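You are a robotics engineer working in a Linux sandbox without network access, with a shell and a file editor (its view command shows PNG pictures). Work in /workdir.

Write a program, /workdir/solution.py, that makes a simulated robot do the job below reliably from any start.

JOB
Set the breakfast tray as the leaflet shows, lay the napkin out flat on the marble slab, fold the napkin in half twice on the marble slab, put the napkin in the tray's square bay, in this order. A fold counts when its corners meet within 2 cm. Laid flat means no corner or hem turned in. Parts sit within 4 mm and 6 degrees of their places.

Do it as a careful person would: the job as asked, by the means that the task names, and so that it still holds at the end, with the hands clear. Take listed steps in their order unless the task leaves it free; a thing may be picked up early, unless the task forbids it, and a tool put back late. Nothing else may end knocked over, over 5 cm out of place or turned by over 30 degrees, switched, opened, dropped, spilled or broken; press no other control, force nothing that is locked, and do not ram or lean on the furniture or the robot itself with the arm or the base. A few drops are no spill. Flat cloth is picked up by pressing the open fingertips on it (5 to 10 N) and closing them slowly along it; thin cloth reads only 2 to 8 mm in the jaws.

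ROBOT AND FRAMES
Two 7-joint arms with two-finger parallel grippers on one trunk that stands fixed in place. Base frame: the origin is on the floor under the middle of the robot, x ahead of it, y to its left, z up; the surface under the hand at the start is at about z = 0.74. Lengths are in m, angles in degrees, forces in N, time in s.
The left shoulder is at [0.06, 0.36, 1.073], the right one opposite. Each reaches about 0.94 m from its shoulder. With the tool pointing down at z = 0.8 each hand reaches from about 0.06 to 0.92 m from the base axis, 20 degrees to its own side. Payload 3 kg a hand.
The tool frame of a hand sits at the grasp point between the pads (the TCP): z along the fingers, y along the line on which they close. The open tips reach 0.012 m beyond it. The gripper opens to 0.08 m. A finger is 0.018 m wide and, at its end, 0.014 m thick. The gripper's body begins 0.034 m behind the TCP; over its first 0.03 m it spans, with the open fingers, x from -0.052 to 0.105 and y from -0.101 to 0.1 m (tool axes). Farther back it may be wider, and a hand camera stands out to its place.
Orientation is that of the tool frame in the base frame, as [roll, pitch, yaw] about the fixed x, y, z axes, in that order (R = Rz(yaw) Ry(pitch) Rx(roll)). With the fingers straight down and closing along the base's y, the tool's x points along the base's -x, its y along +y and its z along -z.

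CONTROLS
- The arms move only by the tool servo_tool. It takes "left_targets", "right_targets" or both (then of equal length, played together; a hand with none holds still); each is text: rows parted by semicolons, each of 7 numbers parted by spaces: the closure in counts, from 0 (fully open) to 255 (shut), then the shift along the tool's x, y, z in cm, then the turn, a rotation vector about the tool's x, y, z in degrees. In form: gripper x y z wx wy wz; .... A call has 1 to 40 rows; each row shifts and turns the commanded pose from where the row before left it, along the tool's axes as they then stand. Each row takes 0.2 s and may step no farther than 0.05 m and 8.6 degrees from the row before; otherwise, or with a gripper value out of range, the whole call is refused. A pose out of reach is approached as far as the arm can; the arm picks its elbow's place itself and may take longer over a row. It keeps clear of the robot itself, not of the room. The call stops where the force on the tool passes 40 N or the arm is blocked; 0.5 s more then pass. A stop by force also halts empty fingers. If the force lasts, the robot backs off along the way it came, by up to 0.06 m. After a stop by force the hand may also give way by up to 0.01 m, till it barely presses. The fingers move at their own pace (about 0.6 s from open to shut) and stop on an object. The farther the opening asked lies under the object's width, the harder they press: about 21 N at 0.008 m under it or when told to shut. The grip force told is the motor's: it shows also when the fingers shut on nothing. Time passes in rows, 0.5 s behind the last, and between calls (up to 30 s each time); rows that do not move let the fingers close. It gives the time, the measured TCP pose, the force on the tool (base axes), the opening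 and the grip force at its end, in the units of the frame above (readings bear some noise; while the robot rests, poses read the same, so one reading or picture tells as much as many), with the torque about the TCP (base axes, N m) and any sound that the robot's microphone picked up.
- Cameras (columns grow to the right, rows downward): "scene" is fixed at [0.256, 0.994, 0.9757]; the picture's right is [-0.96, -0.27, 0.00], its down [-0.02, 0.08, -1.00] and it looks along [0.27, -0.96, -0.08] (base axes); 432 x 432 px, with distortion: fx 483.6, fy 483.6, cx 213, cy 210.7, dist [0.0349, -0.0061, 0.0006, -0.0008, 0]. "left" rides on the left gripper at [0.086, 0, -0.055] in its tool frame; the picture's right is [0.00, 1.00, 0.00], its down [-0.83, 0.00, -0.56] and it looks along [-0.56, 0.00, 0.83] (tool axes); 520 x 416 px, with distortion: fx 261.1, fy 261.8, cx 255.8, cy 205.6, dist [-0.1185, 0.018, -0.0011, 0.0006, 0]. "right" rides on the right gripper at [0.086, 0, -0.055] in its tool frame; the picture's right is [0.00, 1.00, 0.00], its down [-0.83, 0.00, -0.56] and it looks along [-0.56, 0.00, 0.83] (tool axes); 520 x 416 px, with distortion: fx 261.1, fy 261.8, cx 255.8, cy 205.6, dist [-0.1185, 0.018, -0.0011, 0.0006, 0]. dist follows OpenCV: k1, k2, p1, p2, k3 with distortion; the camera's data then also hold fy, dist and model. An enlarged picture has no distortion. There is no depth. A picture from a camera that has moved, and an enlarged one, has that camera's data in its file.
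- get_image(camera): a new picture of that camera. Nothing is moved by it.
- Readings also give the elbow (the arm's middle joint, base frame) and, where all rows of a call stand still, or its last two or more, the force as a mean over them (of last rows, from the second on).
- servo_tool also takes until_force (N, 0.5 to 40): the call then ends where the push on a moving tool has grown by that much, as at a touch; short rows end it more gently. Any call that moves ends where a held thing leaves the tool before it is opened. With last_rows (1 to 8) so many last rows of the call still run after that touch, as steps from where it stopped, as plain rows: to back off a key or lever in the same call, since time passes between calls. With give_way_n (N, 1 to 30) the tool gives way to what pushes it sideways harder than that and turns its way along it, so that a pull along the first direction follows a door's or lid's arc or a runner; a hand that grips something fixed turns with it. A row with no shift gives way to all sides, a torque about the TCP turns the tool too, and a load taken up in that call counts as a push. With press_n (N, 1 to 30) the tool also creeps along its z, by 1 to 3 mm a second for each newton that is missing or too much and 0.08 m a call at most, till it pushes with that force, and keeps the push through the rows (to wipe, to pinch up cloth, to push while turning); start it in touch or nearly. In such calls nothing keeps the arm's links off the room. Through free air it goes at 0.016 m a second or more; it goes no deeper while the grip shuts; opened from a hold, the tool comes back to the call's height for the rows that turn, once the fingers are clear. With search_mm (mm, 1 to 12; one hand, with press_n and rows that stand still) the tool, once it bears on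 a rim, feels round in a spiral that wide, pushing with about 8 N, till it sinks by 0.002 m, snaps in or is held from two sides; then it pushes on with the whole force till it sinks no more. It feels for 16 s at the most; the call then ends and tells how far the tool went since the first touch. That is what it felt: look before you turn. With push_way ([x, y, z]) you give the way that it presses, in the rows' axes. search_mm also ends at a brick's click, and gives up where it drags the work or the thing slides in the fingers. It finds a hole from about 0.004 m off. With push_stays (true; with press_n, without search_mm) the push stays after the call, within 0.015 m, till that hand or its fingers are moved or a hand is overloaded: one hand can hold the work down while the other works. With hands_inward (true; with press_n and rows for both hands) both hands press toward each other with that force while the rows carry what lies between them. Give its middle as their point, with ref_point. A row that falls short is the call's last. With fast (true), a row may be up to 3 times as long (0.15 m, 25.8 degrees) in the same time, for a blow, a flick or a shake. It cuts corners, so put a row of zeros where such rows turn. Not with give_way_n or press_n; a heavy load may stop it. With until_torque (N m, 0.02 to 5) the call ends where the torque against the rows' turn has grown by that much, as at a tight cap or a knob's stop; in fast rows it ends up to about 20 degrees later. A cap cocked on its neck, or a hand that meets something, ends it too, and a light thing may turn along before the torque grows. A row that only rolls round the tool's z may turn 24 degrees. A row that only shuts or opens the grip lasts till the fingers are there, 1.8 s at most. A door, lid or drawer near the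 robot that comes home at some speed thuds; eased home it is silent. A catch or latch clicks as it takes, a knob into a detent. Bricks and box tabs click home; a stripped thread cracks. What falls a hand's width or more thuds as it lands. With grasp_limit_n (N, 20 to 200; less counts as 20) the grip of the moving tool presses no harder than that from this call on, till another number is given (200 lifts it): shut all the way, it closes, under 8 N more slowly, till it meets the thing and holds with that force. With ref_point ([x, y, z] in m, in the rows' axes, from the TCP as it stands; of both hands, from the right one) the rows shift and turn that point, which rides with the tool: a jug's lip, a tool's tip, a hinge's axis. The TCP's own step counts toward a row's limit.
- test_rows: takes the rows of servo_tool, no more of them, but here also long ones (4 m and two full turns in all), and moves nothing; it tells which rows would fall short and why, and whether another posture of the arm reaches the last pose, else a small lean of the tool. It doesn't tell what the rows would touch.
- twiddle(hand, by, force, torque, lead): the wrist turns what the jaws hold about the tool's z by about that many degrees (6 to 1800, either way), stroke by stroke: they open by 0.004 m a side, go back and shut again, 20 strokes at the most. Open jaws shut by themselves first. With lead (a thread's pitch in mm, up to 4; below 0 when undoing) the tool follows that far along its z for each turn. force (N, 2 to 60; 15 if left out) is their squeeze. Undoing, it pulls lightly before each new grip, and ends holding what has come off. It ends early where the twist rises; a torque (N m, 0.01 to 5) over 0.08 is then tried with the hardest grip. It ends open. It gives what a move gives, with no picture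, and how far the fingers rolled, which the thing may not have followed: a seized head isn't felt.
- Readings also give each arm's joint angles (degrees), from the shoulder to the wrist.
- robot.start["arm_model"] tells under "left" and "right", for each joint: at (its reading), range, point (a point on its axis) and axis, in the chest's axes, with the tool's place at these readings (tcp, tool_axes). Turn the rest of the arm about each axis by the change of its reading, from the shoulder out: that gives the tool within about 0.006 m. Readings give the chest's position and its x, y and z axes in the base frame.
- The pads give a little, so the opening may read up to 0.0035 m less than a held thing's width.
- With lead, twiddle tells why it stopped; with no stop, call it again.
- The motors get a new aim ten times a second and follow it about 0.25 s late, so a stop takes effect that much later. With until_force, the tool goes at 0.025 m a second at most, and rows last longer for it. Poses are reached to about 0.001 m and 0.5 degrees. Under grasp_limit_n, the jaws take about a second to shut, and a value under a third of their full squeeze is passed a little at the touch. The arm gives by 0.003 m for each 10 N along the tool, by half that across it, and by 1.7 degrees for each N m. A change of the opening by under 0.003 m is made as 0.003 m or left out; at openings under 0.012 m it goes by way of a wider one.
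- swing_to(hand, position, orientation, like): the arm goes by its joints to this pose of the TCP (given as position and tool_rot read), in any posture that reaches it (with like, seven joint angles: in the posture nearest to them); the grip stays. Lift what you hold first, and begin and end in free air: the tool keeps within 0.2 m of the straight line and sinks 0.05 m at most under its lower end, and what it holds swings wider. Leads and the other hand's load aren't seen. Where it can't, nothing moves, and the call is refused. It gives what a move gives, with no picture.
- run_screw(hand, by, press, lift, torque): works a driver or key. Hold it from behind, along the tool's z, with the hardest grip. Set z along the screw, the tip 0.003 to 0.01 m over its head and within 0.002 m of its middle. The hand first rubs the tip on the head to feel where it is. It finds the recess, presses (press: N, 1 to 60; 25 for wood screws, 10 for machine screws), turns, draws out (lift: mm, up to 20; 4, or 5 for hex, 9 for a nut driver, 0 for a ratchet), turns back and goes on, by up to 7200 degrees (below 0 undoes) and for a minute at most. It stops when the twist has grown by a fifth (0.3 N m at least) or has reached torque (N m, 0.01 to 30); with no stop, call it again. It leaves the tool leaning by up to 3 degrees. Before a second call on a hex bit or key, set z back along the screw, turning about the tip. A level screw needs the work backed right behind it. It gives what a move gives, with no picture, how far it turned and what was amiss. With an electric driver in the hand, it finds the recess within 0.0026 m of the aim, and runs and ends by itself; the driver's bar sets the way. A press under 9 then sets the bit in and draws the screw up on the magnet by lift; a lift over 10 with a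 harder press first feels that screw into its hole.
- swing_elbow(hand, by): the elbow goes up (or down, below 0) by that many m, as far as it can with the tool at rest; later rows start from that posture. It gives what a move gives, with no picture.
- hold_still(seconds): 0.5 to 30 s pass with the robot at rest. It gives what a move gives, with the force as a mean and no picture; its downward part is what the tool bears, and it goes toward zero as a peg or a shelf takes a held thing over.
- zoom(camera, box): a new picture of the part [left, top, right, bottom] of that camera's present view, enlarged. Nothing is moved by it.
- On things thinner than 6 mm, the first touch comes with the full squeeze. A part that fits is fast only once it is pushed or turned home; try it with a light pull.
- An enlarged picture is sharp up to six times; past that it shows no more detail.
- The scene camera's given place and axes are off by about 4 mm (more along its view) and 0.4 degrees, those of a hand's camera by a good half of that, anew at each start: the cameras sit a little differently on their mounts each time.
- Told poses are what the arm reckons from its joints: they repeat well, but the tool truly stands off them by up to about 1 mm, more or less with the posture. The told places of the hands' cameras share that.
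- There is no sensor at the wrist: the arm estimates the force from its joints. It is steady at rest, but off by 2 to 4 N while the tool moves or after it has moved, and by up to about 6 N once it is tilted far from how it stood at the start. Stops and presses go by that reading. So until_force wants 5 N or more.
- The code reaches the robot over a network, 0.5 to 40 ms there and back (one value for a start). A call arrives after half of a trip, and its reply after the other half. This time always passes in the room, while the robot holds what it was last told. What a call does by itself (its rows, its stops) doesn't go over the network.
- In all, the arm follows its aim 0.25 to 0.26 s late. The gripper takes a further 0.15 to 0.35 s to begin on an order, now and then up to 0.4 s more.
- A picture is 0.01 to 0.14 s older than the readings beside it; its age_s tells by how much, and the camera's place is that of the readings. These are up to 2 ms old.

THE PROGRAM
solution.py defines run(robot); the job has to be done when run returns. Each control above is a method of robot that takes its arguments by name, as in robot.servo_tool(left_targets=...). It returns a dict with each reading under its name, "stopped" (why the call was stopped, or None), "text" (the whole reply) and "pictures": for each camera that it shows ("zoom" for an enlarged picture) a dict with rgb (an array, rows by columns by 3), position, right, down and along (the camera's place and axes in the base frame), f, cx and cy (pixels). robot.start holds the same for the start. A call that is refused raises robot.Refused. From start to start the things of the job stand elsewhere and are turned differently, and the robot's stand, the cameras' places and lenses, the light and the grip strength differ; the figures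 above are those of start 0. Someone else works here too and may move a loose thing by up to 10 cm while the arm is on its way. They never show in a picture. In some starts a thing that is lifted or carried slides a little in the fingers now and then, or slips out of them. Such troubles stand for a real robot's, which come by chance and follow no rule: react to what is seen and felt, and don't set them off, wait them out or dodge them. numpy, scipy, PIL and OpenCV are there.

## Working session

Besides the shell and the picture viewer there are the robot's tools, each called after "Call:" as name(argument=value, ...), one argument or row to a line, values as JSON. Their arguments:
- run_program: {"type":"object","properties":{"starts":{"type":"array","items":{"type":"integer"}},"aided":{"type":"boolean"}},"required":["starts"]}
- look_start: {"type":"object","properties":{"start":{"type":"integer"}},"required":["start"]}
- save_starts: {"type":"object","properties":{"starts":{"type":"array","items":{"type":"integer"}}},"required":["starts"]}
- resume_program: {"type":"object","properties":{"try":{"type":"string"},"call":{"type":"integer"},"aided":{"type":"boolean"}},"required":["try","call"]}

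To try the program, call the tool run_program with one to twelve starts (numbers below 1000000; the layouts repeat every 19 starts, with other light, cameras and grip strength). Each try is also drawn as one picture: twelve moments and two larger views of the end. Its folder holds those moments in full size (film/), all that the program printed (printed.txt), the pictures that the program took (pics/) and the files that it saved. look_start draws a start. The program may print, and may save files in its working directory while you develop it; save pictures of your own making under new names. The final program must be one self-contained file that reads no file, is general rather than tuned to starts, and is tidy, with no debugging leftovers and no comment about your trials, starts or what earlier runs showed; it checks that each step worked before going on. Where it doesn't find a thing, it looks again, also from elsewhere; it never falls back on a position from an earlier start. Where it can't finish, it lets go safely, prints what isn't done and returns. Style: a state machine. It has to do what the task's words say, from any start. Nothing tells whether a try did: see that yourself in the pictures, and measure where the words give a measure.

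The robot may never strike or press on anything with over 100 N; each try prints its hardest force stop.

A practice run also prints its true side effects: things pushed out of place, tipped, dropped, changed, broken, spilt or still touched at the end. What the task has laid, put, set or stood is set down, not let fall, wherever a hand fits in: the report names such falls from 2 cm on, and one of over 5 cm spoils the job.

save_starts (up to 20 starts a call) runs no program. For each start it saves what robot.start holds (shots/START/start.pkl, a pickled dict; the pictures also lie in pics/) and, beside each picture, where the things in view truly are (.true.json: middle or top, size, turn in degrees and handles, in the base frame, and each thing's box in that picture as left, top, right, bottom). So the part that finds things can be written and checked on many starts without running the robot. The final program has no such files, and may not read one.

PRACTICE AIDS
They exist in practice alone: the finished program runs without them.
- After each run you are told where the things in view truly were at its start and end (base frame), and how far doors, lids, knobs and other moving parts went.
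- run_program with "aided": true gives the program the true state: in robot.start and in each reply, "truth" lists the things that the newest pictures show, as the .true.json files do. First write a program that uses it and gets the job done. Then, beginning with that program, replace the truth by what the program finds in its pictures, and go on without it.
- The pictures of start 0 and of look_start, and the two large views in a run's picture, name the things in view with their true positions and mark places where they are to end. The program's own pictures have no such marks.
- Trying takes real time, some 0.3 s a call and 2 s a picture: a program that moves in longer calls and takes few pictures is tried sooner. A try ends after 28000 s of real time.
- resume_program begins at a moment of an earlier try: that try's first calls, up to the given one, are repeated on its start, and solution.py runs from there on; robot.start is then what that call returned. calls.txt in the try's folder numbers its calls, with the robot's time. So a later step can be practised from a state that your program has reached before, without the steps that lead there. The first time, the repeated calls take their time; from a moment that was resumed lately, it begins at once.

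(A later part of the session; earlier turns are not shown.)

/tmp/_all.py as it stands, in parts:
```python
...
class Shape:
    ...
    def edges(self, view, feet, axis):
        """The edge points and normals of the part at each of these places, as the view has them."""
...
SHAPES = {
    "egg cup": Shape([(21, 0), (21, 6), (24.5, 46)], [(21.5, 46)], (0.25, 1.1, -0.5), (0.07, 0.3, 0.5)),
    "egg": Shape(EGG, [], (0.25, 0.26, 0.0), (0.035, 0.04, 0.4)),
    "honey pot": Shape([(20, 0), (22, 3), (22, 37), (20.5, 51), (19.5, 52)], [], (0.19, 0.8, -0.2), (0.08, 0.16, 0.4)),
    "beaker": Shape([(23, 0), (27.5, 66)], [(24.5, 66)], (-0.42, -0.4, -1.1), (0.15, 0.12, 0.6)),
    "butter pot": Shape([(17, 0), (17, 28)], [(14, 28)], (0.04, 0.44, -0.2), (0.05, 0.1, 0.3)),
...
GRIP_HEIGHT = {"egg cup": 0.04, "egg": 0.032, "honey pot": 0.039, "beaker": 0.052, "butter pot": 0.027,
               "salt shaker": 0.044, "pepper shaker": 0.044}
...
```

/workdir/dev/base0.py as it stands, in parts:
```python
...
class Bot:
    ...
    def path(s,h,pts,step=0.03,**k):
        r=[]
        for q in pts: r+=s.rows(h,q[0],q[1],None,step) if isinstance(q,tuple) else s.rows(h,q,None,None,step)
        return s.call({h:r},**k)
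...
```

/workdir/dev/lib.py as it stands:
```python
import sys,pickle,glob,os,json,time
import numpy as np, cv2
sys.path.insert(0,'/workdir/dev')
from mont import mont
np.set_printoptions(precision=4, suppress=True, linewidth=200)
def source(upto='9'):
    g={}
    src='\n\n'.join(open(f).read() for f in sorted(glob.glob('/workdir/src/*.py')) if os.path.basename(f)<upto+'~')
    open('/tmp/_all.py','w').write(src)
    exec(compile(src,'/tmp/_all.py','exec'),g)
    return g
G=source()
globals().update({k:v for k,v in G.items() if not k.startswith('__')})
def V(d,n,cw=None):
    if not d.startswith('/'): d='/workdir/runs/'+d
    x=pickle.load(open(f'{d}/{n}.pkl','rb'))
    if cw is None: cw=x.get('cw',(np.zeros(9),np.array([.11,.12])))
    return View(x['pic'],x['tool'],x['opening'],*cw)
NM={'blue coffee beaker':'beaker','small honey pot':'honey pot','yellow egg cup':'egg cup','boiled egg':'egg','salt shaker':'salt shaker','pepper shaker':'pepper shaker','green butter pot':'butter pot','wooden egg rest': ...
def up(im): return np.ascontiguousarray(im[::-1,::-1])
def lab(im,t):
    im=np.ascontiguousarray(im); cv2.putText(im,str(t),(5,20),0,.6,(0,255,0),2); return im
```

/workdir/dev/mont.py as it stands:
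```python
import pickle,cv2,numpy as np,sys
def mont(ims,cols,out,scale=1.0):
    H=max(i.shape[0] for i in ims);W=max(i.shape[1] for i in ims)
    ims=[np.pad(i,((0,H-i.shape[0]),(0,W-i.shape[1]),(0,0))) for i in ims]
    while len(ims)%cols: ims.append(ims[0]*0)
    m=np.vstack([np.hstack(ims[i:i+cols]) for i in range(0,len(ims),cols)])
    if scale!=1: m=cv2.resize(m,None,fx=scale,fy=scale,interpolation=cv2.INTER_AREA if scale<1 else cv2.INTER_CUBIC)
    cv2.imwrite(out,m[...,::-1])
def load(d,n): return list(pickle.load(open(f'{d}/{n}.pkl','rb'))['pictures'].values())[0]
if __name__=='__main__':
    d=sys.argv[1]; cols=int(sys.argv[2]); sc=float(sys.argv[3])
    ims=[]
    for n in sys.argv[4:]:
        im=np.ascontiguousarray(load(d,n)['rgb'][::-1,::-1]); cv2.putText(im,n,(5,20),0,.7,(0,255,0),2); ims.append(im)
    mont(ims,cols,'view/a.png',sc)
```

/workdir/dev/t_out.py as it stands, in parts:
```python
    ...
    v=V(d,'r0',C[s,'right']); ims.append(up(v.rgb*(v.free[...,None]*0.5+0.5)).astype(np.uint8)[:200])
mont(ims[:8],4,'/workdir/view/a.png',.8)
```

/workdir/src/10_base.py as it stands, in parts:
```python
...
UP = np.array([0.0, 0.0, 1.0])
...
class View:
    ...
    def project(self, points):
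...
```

Call:
run_program(
  starts=[0,3,9,10],
)

```text
start 0: the program ran to its end; ended at 596 s after 723 calls; force stops 0; side effects: none; picture: runs/011_start0/film.png
truly, at the start (base frame, m): blue coffee beaker middle [0.46, 0.215, 0.773], turned 96.0 degrees; small honey pot middle [0.704, 0.304, 0.766], turned 170.0 degrees; yellow egg cup middle [0.799, 0.211, 0.763], turned -121.0 degrees; boiled egg middle [0.585, 0.213, 0.767], turned -59.0 degrees; salt shaker middle [0.571, 0.343, 0.769], turned -16.0 degrees; pepper shaker middle [0.379, 0.354, 0.769], turned -150.0 degrees; green butter pot middle [0.323, 0.207, 0.754], turned -157.0 degrees; napkin middle [0.409, -0.063, 0.755], its own corners [[0.443, -0.031, 0.741], [0.498, -0.092, 0.759], [0.437, -0.183, 0.741], [0.303, 0.031, 0.743]], 33% lying open; marble slab top [0.495, -0.06, 0.74], turned 90.0 degrees; tray's square bay top [0.421, -0.406, 0.747], turned -90.0 degrees; wooden egg rest middle [0.46, 0.32, 0.749], turned -90.0 degrees; red feeder roof middle [0.525, 0.5, 0.78], turned 0.0 degrees; breakfast leaflet middle [0.738, -0.061, 0.873], turned -94.0 degrees; fat ball middle [0.355, 0.45, 0.781], turned -90.0 degrees; breakfast tray middle [0.488, -0.406, 0.756], turned -90.0 degrees; fat ball middle [0.355, 0.53, 0.781], turned -90.0 degrees
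truly, at the end (base frame, m): blue coffee beaker middle [0.441, 0.203, 0.773], turned 97.0 degrees; small honey pot middle [0.464, 0.101, 0.766], turned 65.0 degrees; yellow egg cup middle [0.799, 0.211, 0.763], turned -121.0 degrees; boiled egg middle [0.561, 0.043, 0.76], turned -160.0 degrees; salt shaker middle [0.555, -0.336, 0.776], turned -30.0 degrees; pepper shaker middle [0.555, -0.476, 0.776], turned 165.0 degrees; green butter pot middle [0.323, 0.207, 0.754], turned -157.0 degrees; napkin middle [0.409, -0.063, 0.755], its own corners [[0.443, -0.031, 0.741], [0.498, -0.092, 0.759], [0.437, -0.183, 0.741], [0.303, 0.031, 0.743]], 33% lying open; marble slab top [0.495, -0.06, 0.74], turned 90.0 degrees; tray's square bay top [0.421, -0.406, 0.747], turned -90.0 degrees; fat ball middle [0.355, 0.53, 0.781], turned -90.0 degrees; fat ball middle [0.355, 0.61, 0.781], turned -90.0 degrees; slotted plant pot middle [0.355, -0.61, 0.771], turned -90.0 degrees; fat ball middle [0.355, 0.45, 0.781], turned -90.0 degrees; level float middle [0.44, -0.605, 0.785], turned -90.0 degrees; slotted plant pot middle [0.355, -0.693, 0.771], turned -90.0 degrees

start 3: the program ran to its end; ended at 259 s after 224 calls; force stops 0; side effects: breakfast honey is still touched; picture: runs/011_start3/film.png
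truly, at the start (base frame, m): blue coffee beaker middle [0.788, 0.339, 0.773], turned 45.0 degrees; small honey pot middle [0.689, 0.232, 0.766], turned 94.0 degrees; yellow egg cup middle [0.587, 0.296, 0.763], turned -83.0 degrees; boiled egg middle [0.428, 0.276, 0.767], turned 45.0 degrees; salt shaker middle [0.414, 0.415, 0.769], turned 1.0 degrees; pepper shaker middle [0.497, 0.419, 0.769], turned -18.0 degrees; green butter pot middle [0.529, 0.227, 0.754], turned 25.0 degrees; napkin middle [0.565, 0.051, 0.757], its own corners [[0.599, 0.079, 0.74], [0.652, 0.034, 0.771], [0.554, -0.026, 0.741], [0.473, 0.147, 0.742]], 33% lying open; marble slab top [0.595, -0.01, 0.74], turned 90.0 degrees; tray's square bay top [0.521, -0.356, 0.747], turned -90.0 degrees; breakfast tray middle [0.588, -0.356, 0.756], turned -90.0 degrees; wooden egg rest middle [0.56, 0.37, 0.749], turned -90.0 degrees; fat ball middle [0.455, 0.5, 0.781], turned -90.0 degrees; breakfast leaflet middle [0.854, -0.005, 0.873], turned -91.0 degrees; red feeder roof middle [0.625, 0.55, 0.78], turned 0.0 degrees; fat ball middle [0.455, 0.58, 0.781], turned -90.0 degrees
truly, at the end (base frame, m): blue coffee beaker middle [0.788, 0.339, 0.773], turned 45.0 degrees; small honey pot middle [0.726, -0.284, 0.791], turned -72.0 degrees; yellow egg cup middle [0.71, -0.356, 0.77], turned -146.0 degrees; boiled egg middle [0.71, -0.356, 0.802], turned -1.0 degrees; salt shaker middle [0.414, 0.415, 0.769], turned 1.0 degrees; pepper shaker middle [0.497, 0.419, 0.769], turned -18.0 degrees; green butter pot middle [0.529, 0.227, 0.754], turned 25.0 degrees; napkin middle [0.565, 0.051, 0.757], its own corners [[0.599, 0.079, 0.74], [0.652, 0.034, 0.771], [0.554, -0.026, 0.741], [0.473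, 0.147, 0.742]], 33% lying open; marble slab top [0.595, -0.01, 0.74], turned 90.0 degrees; tray's square bay top [0.521, -0.356, 0.747], turned -90.0 degrees; breakfast tray middle [0.588, -0.356, 0.756], turned -90.0 degrees; fat ball middle [0.455, 0.58, 0.781], turned -90.0 degrees; fat ball middle [0.455, 0.5, 0.781], turned -90.0 degrees; cork stopper middle [0.615, -0.553, 0.765], turned -90.0 degrees; fat ball middle [0.455, 0.66, 0.781], turned -90.0 degrees; breakfast leaflet middle [0.854, -0.005, 0.873], turned -91.0 degrees

start 9: the program ran to its end; ended at 199 s after 190 calls; force stops 0; side effects: breakfast honey is still touched; picture: runs/011_start9/film.png
truly, at the start (base frame, m): blue coffee beaker middle [0.734, 0.238, 0.773], turned 49.0 degrees; small honey pot middle [0.582, 0.312, 0.766], turned -177.0 degrees; yellow egg cup middle [0.604, 0.179, 0.763], turned 91.0 degrees; boiled egg middle [0.411, 0.304, 0.767], turned 22.0 degrees; salt shaker middle [0.406, 0.202, 0.769], turned -168.0 degrees; pepper shaker middle [0.337, 0.308, 0.769], turned 6.0 degrees; green butter pot middle [0.339, 0.187, 0.754], turned -107.0 degrees; napkin middle [0.444, -0.107, 0.754], its own corners [[0.47, -0.067, 0.741], [0.533, -0.132, 0.742], [0.438, -0.238, 0.741], [0.295, -0.041, 0.741]], 40% lying open; marble slab top [0.495, -0.06, 0.74], turned 90.0 degrees; tray's square bay top [0.421, -0.406, 0.747], turned -90.0 degrees; breakfast tray middle [0.488, -0.406, 0.756], turned -90.0 degrees; breakfast leaflet middle [0.764, -0.063, 0.873], turned -86.0 degrees; wooden egg rest middle [0.46, 0.32, 0.749], turned -90.0 degrees; red feeder roof middle [0.525, 0.5, 0.78], turned 0.0 degrees
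truly, at the end (base frame, m): blue coffee beaker middle [0.734, 0.238, 0.773], turned 49.0 degrees; small honey pot middle [0.626, -0.333, 0.79], turned 3.0 degrees; yellow egg cup middle [0.61, -0.407, 0.77], turned 62.0 degrees; boiled egg middle [0.61, -0.407, 0.802], turned -7.0 degrees; salt shaker middle [0.406, 0.202, 0.769], turned -168.0 degrees; pepper shaker middle [0.337, 0.308, 0.769], turned 6.0 degrees; green butter pot middle [0.339, 0.187, 0.754], turned -107.0 degrees; napkin middle [0.444, -0.107, 0.754], its own corners [[0.47, -0.067, 0.741], [0.533, -0.132, 0.742], [0.438, -0.238, 0.741], [0.295, -0.041, 0.741]], 40% lying open; marble slab top [0.495, -0.06, 0.74], turned 90.0 degrees; tray's square bay top [0.421, -0.406, 0.747], turned -90.0 degrees; breakfast tray middle [0.488, -0.406, 0.756], turned -90.0 degrees; fat ball middle [0.355, 0.53, 0.781], turned -90.0 degrees; fat ball middle [0.355, 0.61, 0.781], turned -90.0 degrees; clear sight tube middle [0.585, -0.605, 0.774], turned -90.0 degrees; fat ball middle [0.355, 0.45, 0.781], turned -90.0 degrees; cork stopper middle [0.515, -0.603, 0.765], turned -90.0 degrees

start 10: the program ran to its end; ended at 870 s after 939 calls; force stops 0; side effects: breakfast pepper is still touched; picture: runs/011_start10/film.png
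truly, at the start (base frame, m): blue coffee beaker middle [0.683, 0.288, 0.773], turned -123.0 degrees; small honey pot middle [0.837, 0.403, 0.766], turned -150.0 degrees; yellow egg cup middle [0.565, 0.287, 0.763], turned -112.0 degrees; boiled egg middle [0.578, 0.421, 0.772], turned -108.0 degrees; salt shaker middle [0.663, 0.413, 0.769], turned 47.0 degrees; pepper shaker middle [0.763, 0.352, 0.769], turned 172.0 degrees; green butter pot middle [0.411, 0.303, 0.754], turned -161.0 degrees; napkin middle [0.606, 0.014, 0.755], its own corners [[0.626, 0.041, 0.741], [0.688, -0.016, 0.741], [0.604, -0.111, 0.741], [0.472, 0.086, 0.741]], 37% lying open; marble slab top [0.595, 0.04, 0.74], turned 90.0 degrees; tray's square bay top [0.521, -0.306, 0.747], turned -90.0 degrees; breakfast tray middle [0.588, -0.306, 0.756], turned -90.0 degrees; wooden egg rest middle [0.578, 0.421, 0.749], turned -108.0 degrees; fat ball middle [0.455, 0.55, 0.781], turned -90.0 degrees; red feeder roof middle [0.625, 0.6, 0.78], turned 0.0 degrees; cork stopper middle [0.615, -0.503, 0.765], turned -90.0 degrees; clear sight tube middle [0.685, -0.505, 0.774], turned -90.0 degrees
truly, at the end (base frame, m): blue coffee beaker middle [0.726, -0.377, 0.78], turned 117.0 degrees; small honey pot middle [0.727, -0.235, 0.773], turned 15.0 degrees; yellow egg cup middle [0.461, 0.183, 0.763], turned -90.0 degrees; boiled egg middle [0.424, -0.095, 0.76], turned -115.0 degrees; salt shaker middle [0.506, -0.141, 0.769], turned -88.0 degrees; pepper shaker middle [0.679, -0.398, 0.813], turned 74.0 degrees; green butter pot middle [0.418, 0.284, 0.754], turned -161.0 degrees; napkin middle [0.606, 0.014, 0.755], its own corners [[0.626, 0.041, 0.741], [0.688, -0.016, 0.741],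 [0.604, -0.111, 0.741], [0.472, 0.086, 0.741]], 37% lying open; marble slab top [0.595, 0.04, 0.74], turned 90.0 degrees; tray's square bay top [0.521, -0.306, 0.747], turned -90.0 degrees; clear sight tube middle [0.685, -0.505, 0.774], turned -90.0 degrees; breakfast tray middle [0.588, -0.306, 0.756], turned -90.0 degrees; cork stopper middle [0.615, -0.503, 0.765], turned -90.0 degrees; level float middle [0.54, -0.505, 0.785], turned -90.0 degrees; slotted plant pot middle [0.455, -0.51, 0.771], turned -90.0 degrees; fat ball middle [0.455, 0.55, 0.781], turned -90.0 degrees
```

```bash
cd /workdir; for s in 3 9; do echo == $s; cut -c1-170 runs/011_start$s/log.txt; done; for s in 0 10; do echo == $s; grep -v survey runs/011_start$s/log.txt | cut -c1-170 | head -50; done
```

```text
== 3
slab [ 0.5896 -0.0124  0.    ] 0.3327484445688937 [ 0.58   -0.3544 -0.3005] 0.5439748110154363 [ 0.7505 -0.0072 -1.6853] 0.46134950857202534
calib right 4 [ 0.0007  0.0013 -0.0022 -0.0088  0.0014 -0.0028 -0.0002  0.0012 -0.0003] [0.1247 0.1361]
calib left 4 [ 0.0005  0.0022  0.0037 -0.005  -0.0019  0.0002 -0.0002  0.0006  0.0001] [0.0897 0.1063]
  survey beaker [0.7889 0.3388 0.74  ] 0.43
  survey egg cup [0.5865 0.2967 0.74  ] 0.64
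  survey butter pot [0.5275 0.2271 0.74  ] 0.38
  survey honey pot [0.6879 0.2324 0.74  ] 0.48
  survey egg rest [0.5595 0.3708 0.74  ] 0.39
  survey egg [0.4268 0.277  0.74  ] 0.35
  survey pepper shaker [0.4975 0.4203 0.74  ] 0.47
  survey salt shaker [0.414  0.4159 0.74  ] 0.4
egg cup 55.9
  plan left egg cup -0.09 [  0.5865   0.2967   0.78   -30.      -0.       0.    ] [  0.5036  -0.1502   0.78   -60.      -0.       0.    ]
  hover egg cup [0.5881 0.2964 0.74  ] [ 1.6  -0.35  0.  ] 0.78
  down egg cup [ 1.2  -0.85  0.  ] 0.65
  grip 0.0475 31.3
  in hand egg cup [-2.2   0.7   0.45] 0.69
  lower [-0.07    0.2884 -0.7827 -0.2009 -0.1436  0.1501] [-2.5  0.7  0.9] stopped in row 7 (left hand): the force on the tool changed by as much as was asked; the comman
TROUBLE no hand can get at the egg cup
  survey beaker [0.7892 0.3385 0.74  ] 0.45
  survey egg cup [0.688  0.2321 0.74  ] 0.35
  survey butter pot [0.5278 0.2272 0.74  ] 0.38
  survey honey pot [0.557  0.3654 0.74  ] 0.03
  survey egg rest [0.5598 0.371  0.74  ] 0.39
  survey egg [0.4267 0.277  0.74  ] 0.33
  survey pepper shaker [0.4974 0.4204 0.74  ] 0.48
  survey salt shaker [0.414 0.416 0.74 ] 0.4
  survey beaker [0.7887 0.3394 0.74  ] 0.49
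  survey egg cup [ 0.5008 -0.1494  0.74  ] 0.55
  survey butter pot [0.5284 0.2272 0.74  ] 0.41
  survey honey pot [0.6886 0.2324 0.74  ] 0.49
  survey egg rest [0.5602 0.3708 0.74  ] 0.42
  survey egg [0.4272 0.2772 0.74  ] 0.35
  survey pepper shaker [0.4978 0.4207 0.74  ] 0.49
  survey salt shaker [0.4138 0.4158 0.74  ] 0.36
egg cup 101.2
  plan right egg cup -0.07 [ 0.5008 -0.1494  0.78   45.     -0.      0.    ] [ 0.7098 -0.355   0.787  15.     -0.      0.    ]
  hover egg cup [ 0.5022 -0.147   0.74  ] [1.4 2.4 0. ] 0.8
  down egg cup [0.2  0.35 0.  ] 0.68
  grip 0.0478 30.7
  tray [ 0.5871 -0.3561 -0.0526] 0.77
  in hand egg cup [-1.2  3.2 -4.8] 0.8
  lower [0.6221 0.2033 7.0045 0.1864 0.2724 0.074 ] [0.7 0.7 0.2] stopped in row 7 (right hand): the force on the tool changed by as much as was asked; the commanded pose
  tray [ 0.5871 -0.3561 -0.1038] 0.76
  in hand egg cup [ 0.1 -0.3  1.5] 0.78
  lower [ 0.4446  0.5923  7.2103 -0.307   0.1362  0.3459] [-0.5 -0.4 -0.6] stopped in row 6 (right hand): the force on the tool changed by as much as was asked; the comma
  tray [ 0.587  -0.3561 -0.1038] 0.76
  in hand egg cup [ 0.5 -0.2  0. ] 0.78
  lower [ 0.3032  0.0665  6.9422  0.0036 -0.2002  0.3605] [-0.3  1.  -0.8] stopped in row 6 (right hand): the force on the tool changed by as much as was asked; the comma
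  tray [ 0.5872 -0.3559 -0.0301] 0.76
  in hand egg cup [-0.5  0.   0. ] 0.77
  lower [ 0.1313 -0.1161  8.1099  0.0969  0.1164 -0.0722] [-0.9  1.2 -0.7] stopped in row 5 (right hand): the force on the tool changed by as much as was asked; the comma
  tray [ 0.587  -0.3561 -0.0301] 0.74
  in hand egg cup [-0.4   0.4   1.05] 0.77
  lower [-0.1226  0.064   7.2919 -0.0071  0.277   0.1259] [-1.6 -1.   0.7] stopped in row 5 (right hand): the force on the tool changed by as much as was asked; the comma
  tray [ 0.5872 -0.3562  0.0212] 0.77
  in hand egg cup [ 2.1  -1.2   0.75] 0.78
  lower [ 1.4348  0.0938 -1.1392 -0.0014  0.1743 -0.2639] [ 1.2 -0.1  0.4] None
  confirm egg cup [1.15 0.   0.  ] 0.5
egg 162.4
  plan right egg -0.44 [ 0.4272  0.2772  0.772  75.     -0.      0.    ] [ 0.7111 -0.3561  0.807  30.     -0.      0.    ]
  hover egg [0.4271 0.2757 0.74  ] [-0.15 -1.55  0.  ] 0.22
  down egg [ 0.25 -0.15  0.  ] 0.13
  grip 0.041 17.2
  tray [ 0.587  -0.3559 -0.0915] 0.86
  in hand egg [ 2.9 -0.2 -7.5] 0.69
  lower [ 0.108  -0.1061  1.9759 -0.0135  0.0737  0.2735] [ 0.7  1.8 -0.7] stopped in row 8 (right hand): the force on the tool changed by as much as was asked; the comma
  confirm egg [-1.15 -0.15  0.  ] 0.3
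honey pot 189.9
  plan left honey pot -0.08 [  0.6886   0.2324   0.779  -30.      -0.       0.    ] [  0.5036  -0.1502   0.779  -60.      -0.       0.    ]
  hover honey pot [0.689  0.2334 0.74  ] [0.35 1.   0.  ] 0.56
  down honey pot [ 0.75 -0.5   0.  ] 0.48
  grip 0.0429 30.8
  in hand honey pot [-0.4  4.  -5.1] 0.48
  lower [ 0.3549  0.4166  0.1826 -0.192  -0.4379 -0.0402] [-1.8 -0.6 -0.7] None
TROUBLE no hand can get at the honey pot
  survey beaker [0.7891 0.3386 0.74  ] 0.44
  survey butter pot [0.5279 0.2272 0.74  ] 0.36
  survey honey pot [0.5647 0.3665 0.74  ] 0.02
  survey egg rest [0.5598 0.3708 0.74  ] 0.39
  survey pepper shaker [0.4976 0.4204 0.74  ] 0.44
  survey salt shaker [0.4142 0.416  0.74  ] 0.4
  survey beaker [0.7885 0.3389 0.74  ] 0.5
  survey butter pot [0.5286 0.2272 0.74  ] 0.39
  survey honey pot [ 0.5008 -0.1473  0.74  ] 0.33
  survey egg rest [0.5602 0.3707 0.74  ] 0.42
  survey pepper shaker [0.4978 0.4206 0.74  ] 0.48
  survey salt shaker [0.4139 0.4157 0.74  ] 0.36
honey pot 237.8
  plan right honey pot -1.6 [ 0.5008 -0.1473  0.779  45.      8.4853 -8.4853] [  0.726   -0.2841   0.786  -90.     -12.      -0.    ]
  hover honey pot [ 0.5018 -0.1478  0.74  ] [ 1.   -0.55  0.  ] 0.53
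  down honey pot [0.25 0.   0.  ] 0.22
  grip 0.0432 30.8
  tray [ 0.5858 -0.3558  0.3289] 0.35
TROUBLE the tray is not where it was
== 9
slab [ 0.4927 -0.0611 -0.3005] 0.3722132429970617 [ 0.4846 -0.406  -0.3005] 0.5386612731825742 [ 0.6663 -0.0707  3.5005] 0.4729358020964323
calib right 4 [ 0.0006 -0.001   0.0004 -0.0036  0.0009  0.0016  0.0008 -0.0005 -0.0002] [0.0538 0.1195]
calib left 4 [ 0.0031 -0.001  -0.0056 -0.0021 -0.0019  0.0055  0.0006 -0.0001  0.    ] [0.0711 0.1249]
  survey beaker [0.7361 0.2374 0.74  ] 0.41
  survey egg cup [0.605  0.1787 0.74  ] 0.63
  survey butter pot [0.3382 0.1883 0.74  ] 0.37
  survey honey pot [0.5825 0.3128 0.74  ] 0.51
  survey egg rest [0.4605 0.3212 0.74  ] 0.33
  survey egg [0.4114 0.3051 0.74  ] 0.24
  survey pepper shaker [0.3373 0.309  0.74  ] 0.27
  survey salt shaker [0.4056 0.2028 0.74  ] 0.29
egg cup 54.1
  plan left egg cup -0.1 [  0.605    0.1787   0.78   -30.      -0.       0.    ] [  0.5853   0.0194   0.78   -30.      -0.       0.    ]
  hover egg cup [0.6054 0.1791 0.74  ] [0.4 0.4 0. ] 0.63
  down egg cup [ 0. -1.  0.] 0.59
  grip 0.0474 33.2
  in hand egg cup [-3.1  1.9  0. ] 0.75
  lower [ 0.1162 -0.0343 -2.1054  0.0001 -0.0866  0.05  ] [-0.5  1.2  0.9] None
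TROUBLE no hand can get at the egg cup
  survey beaker [0.7357 0.2375 0.74  ] 0.41
  survey egg cup [0.5806 0.0209 0.74  ] 0.71
  survey butter pot [0.3387 0.1881 0.74  ] 0.38
  survey honey pot [0.5827 0.313  0.74  ] 0.5
  survey egg rest [0.4604 0.3213 0.74  ] 0.32
  survey egg [0.4117 0.3053 0.74  ] 0.27
  survey pepper shaker [0.3375 0.3093 0.74  ] 0.26
  survey salt shaker [0.4052 0.2029 0.74  ] 0.29
egg cup 81.8
  plan right egg cup -0.09 [ 0.5806  0.0209  0.78   45.     -0.      0.    ] [ 0.6092 -0.4058  0.787  15.     -0.      0.    ]
  hover egg cup [0.5832 0.0215 0.74  ] [2.6 0.6 0. ] 0.76
  down egg cup [0.25 0.85 0.  ] 0.71
  grip 0.0476 33.1
  tray [ 0.4882 -0.4053 -0.2391] 0.71
  in hand egg cup [-3.1  1.9  0. ] 0.8
  lower [ 0.152  -0.1432  9.5789  0.2    -0.0276  0.0961] [0.2 0.1 0.8] stopped in row 4 (right hand): the force on the tool changed by as much as was asked; the commande
  tray [ 0.4883 -0.4051 -0.2391] 0.71
  in hand egg cup [-0.2 -0.3 -0.3] 0.79
  lower [ 0.3207 -0.2442  9.7765  0.2     0.0239 -0.0971] [ 0.9 -0.8  1.1] stopped in row 4 (right hand): the force on the tool changed by as much as was asked; the comma
  tray [ 0.4883 -0.4054 -0.2903] 0.7
  in hand egg cup [0.2  0.   0.45] 0.81
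  lower [ 0.628  -0.2761 -1.4227  0.1002 -0.0839 -0.0744] [0.5 2.4 0.2] None
  confirm egg cup [1. 0. 0.] 0.27
egg 120.0
  plan right egg -1.13 [ 0.4117  0.3053  0.772  45.     -0.      0.    ] [ 0.6121 -0.406   0.807  15.     -0.      0.    ]
  hover egg [0.4115 0.3041 0.74  ] [-0.15 -1.25  0.  ] 0.19
  down egg [-0.4  -0.15  0.  ] 0.22
  grip 0.0406 18.7
  tray [ 0.4878 -0.4049 -0.3518] 0.84
  in hand egg [ 1.2 -0.7  0. ] 0.7
  lower [-0.6984 -0.6406  1.3037 -0.0003  0.3157 -0.0189] [-0.4  0.4  2. ] stopped in row 8 (right hand): the force on the tool changed by as much as was asked; the comma
  confirm egg [-1.25 -0.25  0.  ] 0.23
honey pot 148.1
  plan left honey pot -0.58 [ 0.5827  0.313   0.779  75.     -0.      0.    ] [  0.5854   0.0394   0.779  -30.      -0.       0.    ]
  hover honey pot [0.5816 0.3124 0.74  ] [-1.15 -0.65  0.  ] 0.54
  down honey pot [0.2  0.05 0.  ] 0.42
  grip 0.0432 32.5
  in hand honey pot [ 1.9  -1.   -1.35] 0.6
  lower [-0.4632 -0.5393  1.6358 -0.1035  0.3088 -0.468 ] [-0.6  1.   0.5] stopped in row 7 (left hand): the force on the tool changed by as much as was asked; the comman
TROUBLE no hand can get at the honey pot
  survey beaker [0.7356 0.2373 0.74  ] 0.43
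  survey butter pot [0.3382 0.1881 0.74  ] 0.41
  survey honey pot [0.5845 0.0388 0.74  ] 0.54
  survey egg rest [0.4607 0.3213 0.74  ] 0.39
  survey pepper shaker [0.3373 0.3096 0.74  ] 0.3
  survey salt shaker [0.4056 0.2028 0.74  ] 0.29
honey pot 179.3
  plan right honey pot -2.13 [  0.5845   0.0388   0.779  -15.      -3.1058 -11.5911] [  0.627   -0.3337   0.786  -90.     -12.      -0.    ]
  hover honey pot [0.5867 0.0386 0.74  ] [ 2.15 -0.25  0.  ] 0.58
  down honey pot [ 0.35 -0.6   0.  ] 0.36
  grip 0.0432 33.1
  tray [ 0.4858 -0.4062 -0.8476] 0.35
TROUBLE the tray is not where it was
== 0
slab [ 0.4944 -0.0577  0.3606] 0.25489449822610033 [ 0.4913 -0.4048  0.3005] 0.54192287588432 [ 0.644  -0.052  -3.0317] 0.4534298011499225
calib right 4 [-0.0015 -0.0029  0.0055 -0.0015 -0.0019 -0.001  -0.0009 -0.0009 -0.0002] [0.1142 0.0951]
calib left 4 [ 0.0012  0.0001 -0.0022  0.0021  0.0007 -0.0003 -0.0004 -0.0004  0.0001] [0.1082 0.0885]
egg cup 54.9
  plan left egg cup -2.48 [  0.8037   0.2096   0.78   -75.     -11.5911  -3.1058] [  0.5646   0.041    0.78   -60.     -10.3923  -6.    ]
TROUBLE the left hand was stopped on its way (fell short)
egg cup 76.0
  plan left egg cup -2.48 [  0.8037   0.21     0.78   -75.     -11.5911  -3.1058] [  0.5646   0.041    0.78   -60.     -10.3923  -6.    ]
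TROUBLE the left hand was stopped on its way (fell short)
egg cup 96.5
  plan left egg cup -2.47 [  0.8033   0.2097   0.78   -75.     -11.5911  -3.1058] [  0.5646   0.041    0.78   -60.     -10.3923  -6.    ]
TROUBLE the left hand was stopped on its way (fell short)
egg 117.4
  plan left egg -0.54 [  0.5853   0.2123   0.772  -45.      -0.       0.    ] [  0.5646   0.041    0.772  -45.      -0.       0.    ]
  hover egg [0.5853 0.2137 0.74  ] [0.  1.4 0. ] 0.33
  down egg [ 0.6  -0.35  0.  ] 0.51
  grip 0.0398 21.3
  in hand egg [-1.9   0.6   1.95] 0.55
  lower [-0.459   0.3322 -0.635  -0.0984  0.1744  0.0374] [-0.9  1.2  3.5] None
TROUBLE no hand can get at the egg
egg 147.2
  plan left egg -0.12 [  0.5636   0.041    0.772  -30.      -0.       0.    ] [  0.5646   0.041    0.772  -45.      -0.       0.    ]
  hover egg [0.5644 0.0417 0.74  ] [0.85 0.75 0.  ] 0.55
  down egg [0.6  0.15 0.  ] 0.57
  grip 0.0409 21.3
  in hand egg [ 0.8  -0.5  -9.15] 0.56
  lower [ 0.328  -1.0548  1.0203  0.     -0.1061 -0.1061] [ 0.7 -0.4  0.7] stopped in row 8 (left hand): the force on the tool changed by as much as was asked; the comman
TROUBLE no hand can get at the egg
egg 178.4
  plan left egg -0.2 [  0.5935   0.0242   0.772  -15.      -0.       0.    ] [  0.5646   0.041    0.772  -45.      -0.       0.    ]
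  hover egg [0.5918 0.0254 0.74  ] [-1.75  1.25  0.  ] 0.48
  down egg [1.65 0.15 0.  ] 0.04
  grip 0.0406 21.5
  in hand egg [-8.1   8.8  -4.65] 0.55
  lower [-0.3872  0.0604 -1.2405  0.0041 -0.1061  0.0354] [ 0.6  0.2 -0.2] None
TROUBLE no hand can get at the egg
honey pot 208.0
  plan left honey pot -0.48 [ 0.7057  0.3036  0.779  60.     -0.      0.    ] [  0.4642   0.1003   0.779  -45.      -0.       0.    ]
  hover honey pot [0.7041 0.3048 0.74  ] [-1.55  1.2   0.  ] 0.64
  down honey pot [0.95 0.95 0.  ] 0.55
  grip 0.0435 21.1
  in hand honey pot [ 2.  -1.2  0.3] 0.62
  lower [ 1.3903 -1.1108  1.2035  0.4003 -0.0727  0.2121] [0.1 2.  1.4] stopped in row 8 (left hand): the force on the tool changed by as much as was asked; the commanded
TROUBLE no hand can get at the honey pot
honey pot 239.6
  plan left honey pot -0.05 [  0.4655   0.0983   0.779  -60.      -0.       0.    ] [  0.4642   0.1003   0.779  -60.      -0.       0.    ]
  hover honey pot [0.467  0.0986 0.74  ] [1.45 0.25 0.  ] 0.58
  down honey pot [ 0.8 -0.4  0. ] 0.48
  grip 0.0429 21.0
  in hand honey pot [ 0.5  -0.5  -1.05] 0.63
== 10
slab [ 0.594   0.0373 -0.3005] 0.365503011596846 [ 0.5851 -0.3059 -0.3005] 0.6402874020495922 [ 0.7843  0.0384 -0.7934] 0.5322113422168375
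calib right 4 [-0.0012  0.0015 -0.0019 -0.0006  0.0039  0.     -0.0008  0.001  -0.0003] [0.1293 0.1399]
calib left 4 [-0.0028  0.0009 -0.0015  0.0021  0.0034  0.0011 -0.0004  0.0005  0.0001] [0.102  0.1296]
egg cup 56.0
  plan left egg cup -0.03 [  0.5655   0.2867   0.78   -30.      -0.       0.    ] [  0.4639   0.1802   0.78   -45.      -0.       0.    ]
  hover egg cup [0.5683 0.291  0.74  ] [2.75 4.35 0.  ] 0.0
TROUBLE the egg cup is not where it was
egg cup 84.2
  plan left egg cup -0.16 [  0.5788   0.3571   0.78   -60.      -0.       0.    ] [  0.4639   0.1802   0.78   -45.      -0.       0.    ]
  hover egg cup [0.5786 0.357  0.74  ] [-0.2  -0.15  0.  ] 0.73
  down egg cup [ 0.35 -0.1   0.  ] 0.65
  grip 0.0479 33.6
  in hand egg cup [-4.  3.  0.] 0.77
  lower [ 0.8494 -0.5053 -1.307  -0.1    -0.0001 -0.1415] [-0.5 -0.8 -0.7] None
TROUBLE no hand can get at the egg cup
egg cup 127.1
  plan left egg cup -0.01 [  0.4608   0.1826   0.78   -45.      -0.       0.    ] [  0.4639   0.1802   0.78   -45.      -0.       0.    ]
  hover egg cup [0.4614 0.183  0.74  ] [0.6 0.4 0. ] 0.77
  down egg cup [ 0.15 -1.    0.  ] 0.61
  grip 0.0479 34.0
  in hand egg cup [-3.9  2.6  0. ] 0.77
  lower [ 0.1621  0.282  -1.7857 -0.1998  0.07   -0.0705] [-0.4 -0.3 -0.1] None
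TROUBLE no hand can get at the egg cup
egg 170.0
  plan left egg -0.86 [ 0.5782  0.4211  0.777  60.     -0.      0.    ] [  0.4241  -0.0998   0.772  -75.      -0.       0.    ]
  hover egg [0.5782 0.421  0.745 ] [ 0.   -0.15  0.  ] 0.38
  down egg [0.35 0.35 0.  ] 0.24
  grip 0.0401 19.8
  in hand egg [ -2.1    4.9  -10.35] 0.56
  lower [ 0.157   0.6314 -4.397  -0.2    -0.0391 -0.0477] [-1.  -1.5 -0.2] None
TROUBLE no hand can get at the egg
egg 220.2
  plan left egg -0.02 [  0.4322  -0.1291   0.772  -75.      -0.       0.    ] [  0.4241  -0.0998   0.772  -75.      -0.       0.    ]
  hover egg [ 0.4318 -0.1309  0.74  ] [-0.4  -1.75  0.  ] 0.44
  down egg [ 0.4 -1.3  0. ] 0.37
  grip 0.0398 19.8
  in hand egg [-4.5  6.  -9. ] 0.55
  lower [-0.1733 -0.4944 -2.0294 -0.1159  0.1523 -0.1836] [ 0.1 -2.4 -2.4] None
TROUBLE no hand can get at the egg
egg 263.6
  plan left egg -0.1 [  0.4221  -0.0893   0.772  -90.      -0.       0.    ] [  0.4241  -0.0998   0.772  -75.      -0.       0.    ]
  hover egg [ 0.4223 -0.0909  0.74  ] [ 0.25 -1.6   0.  ] 0.61
  down egg [-1.  -2.1  0. ] 0.38
  grip 0.0408 19.4
  in hand egg [ -5.9    8.3  -13.35] 0.57
  lower [ 0.1792  0.0631 -2.838  -0.0118  0.171  -0.0587] [-0.4 -1.7 -0.8] None
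TROUBLE no hand can get at the egg
honey pot 308.8
  plan left honey pot -1.44 [ 0.8367  0.4018  0.779  60.     -0.      0.    ] [  0.5041  -0.1397   0.779  -75.      -0.       0.    ]
  hover honey pot [0.8371 0.4016 0.74  ] [ 0.45 -0.2   0.  ] 0.63
```

```bash
cd /workdir; cat > dev/t_close.py <<'E'
import sys; sys.path.insert(0,'/workdir/dev')
from lib import *
GH=GRIP_HEIGHT
ims=[]
for f in sys.argv[1:]:
    d,n=f.split(':'); p=glob.glob(f'/workdir/runs/{d}/{n}*.pkl')[0]; nm=os.path.basename(p)[:-4]; v=V(d,nm); name=nm.split('_')[1]
    im=cv2.resize(v.rgb,None,fx=2,fy=2,interpolation=cv2.INTER_CUBIC)
    if nm[:4] in('held','seat','down'):
        foot=v.tool[:3]-UP*GH[name]
        P,N=SHAPES[name].edges(v,foot[None],UP)
        for q in v.project(P[0]): cv2.circle(im,tuple(np.round(q*2+.5).astype(int)),1,(0,255,0))
    ims.append(lab(up(im)[:520,220:820],d[-2:]+nm))
mont(ims,3,'/workdir/view/a.png')
E
ls runs/011_start3/*.pkl runs/011_start10/*.pkl | xargs -d '\n' -n1 basename | tr '\n' ' ' | cut -c1-1800; grep -n -i -B2 "short" runs/011_start0/calls.txt | cut -c1-300 | head; sed -n 60,75p runs/011_start0/calls.txt | cut -c1-200
```

```text
done125_honey pot.pkl done135_beaker.pkl down102_egg cup.pkl down105_egg cup.pkl down108_egg.pkl down111_egg.pkl down114_egg.pkl down117_honey pot.pkl down120_honey pot.pkl down127_beaker.pkl down130_beaker.pkl down133_beaker.pkl down137_butter pot.pkl down140_butter pot.pkl down143_butter pot.pkl down146_salt shaker.pkl down151_pepper shaker.pkl down154_pepper shaker.pkl held103_egg cup.pkl held106_egg cup.pkl held109_egg.pkl held112_egg.pkl held115_egg.pkl held118_honey pot.pkl held128_beaker.pkl held131_beaker.pkl held138_butter pot.pkl held141_butter pot.pkl held144_butter pot.pkl held147_salt shaker.pkl held152_pepper shaker.pkl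 hover100_egg cup.pkl hover101_egg cup.pkl hover104_egg cup.pkl hover107_egg.pkl hover110_egg.pkl hover113_egg.pkl hover116_honey pot.pkl hover119_honey pot.pkl hover126_beaker.pkl hover129_beaker.pkl hover132_beaker.pkl hover136_butter pot.pkl hover139_butter pot.pkl hover142_butter pot.pkl hover145_salt shaker.pkl hover148_salt shaker.pkl hover149_salt shaker.pkl hover150_pepper shaker.pkl hover153_pepper shaker.pkl seat121_honey pot.pkl seat122_honey pot.pkl seat123_honey pot.pkl seat124_honey pot.pkl seat134_beaker.pkl seat155_pepper shaker.pkl seat156_pepper shaker.pkl seat157_pepper shaker.pkl seat158_pepper shaker.pkl seat159_pepper shaker.pkl seat160_pepper shaker.pkl done111_egg cup.pkl done115_egg.pkl down101_egg cup.pkl down104_egg cup.pkl down113_egg.pkl down117_honey pot.pkl down120_honey pot.pkl held102_egg cup.pkl held118_honey pot.pkl hover100_egg cup.pkl hover103_egg cup.pkl hover112_egg.pkl hover116_honey pot.pkl hover119_honey pot.pkl seat105_egg cup.pkl seat106_egg cup.pkl seat107_egg cup.pkl seat108_egg cup.pkl seat109_egg cup.pkl seat110_egg cup.pkl seat114_egg.pkl seat121_honey pot.pkl 
60 90.9 s get_image
61 90.9 s test_rows
62 93.3 s servo_tool
63 93.3 s get_image
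64 93.3 s test_rows
65 96.5 s servo_tool
66 96.5 s get_image
67 98.3 s test_rows
68 98.4 s test_rows
69 98.5 s test_rows
70 98.5 s test_rows
71 106.0 s servo_tool
72 106.1 s test_rows
73 111.9 s servo_tool
74 111.9 s get_image
75 111.9 s test_rows
```

```bash
cd /workdir; python3 dev/t_close.py 011_start10:down102 011_start10:held103 011_start10:held109 011_start10:seat121 011_start10:held128 011_start10:seat134 011_start10:held138 011_start10:held147 011_start10:seat155
```

```text
(no output)
```

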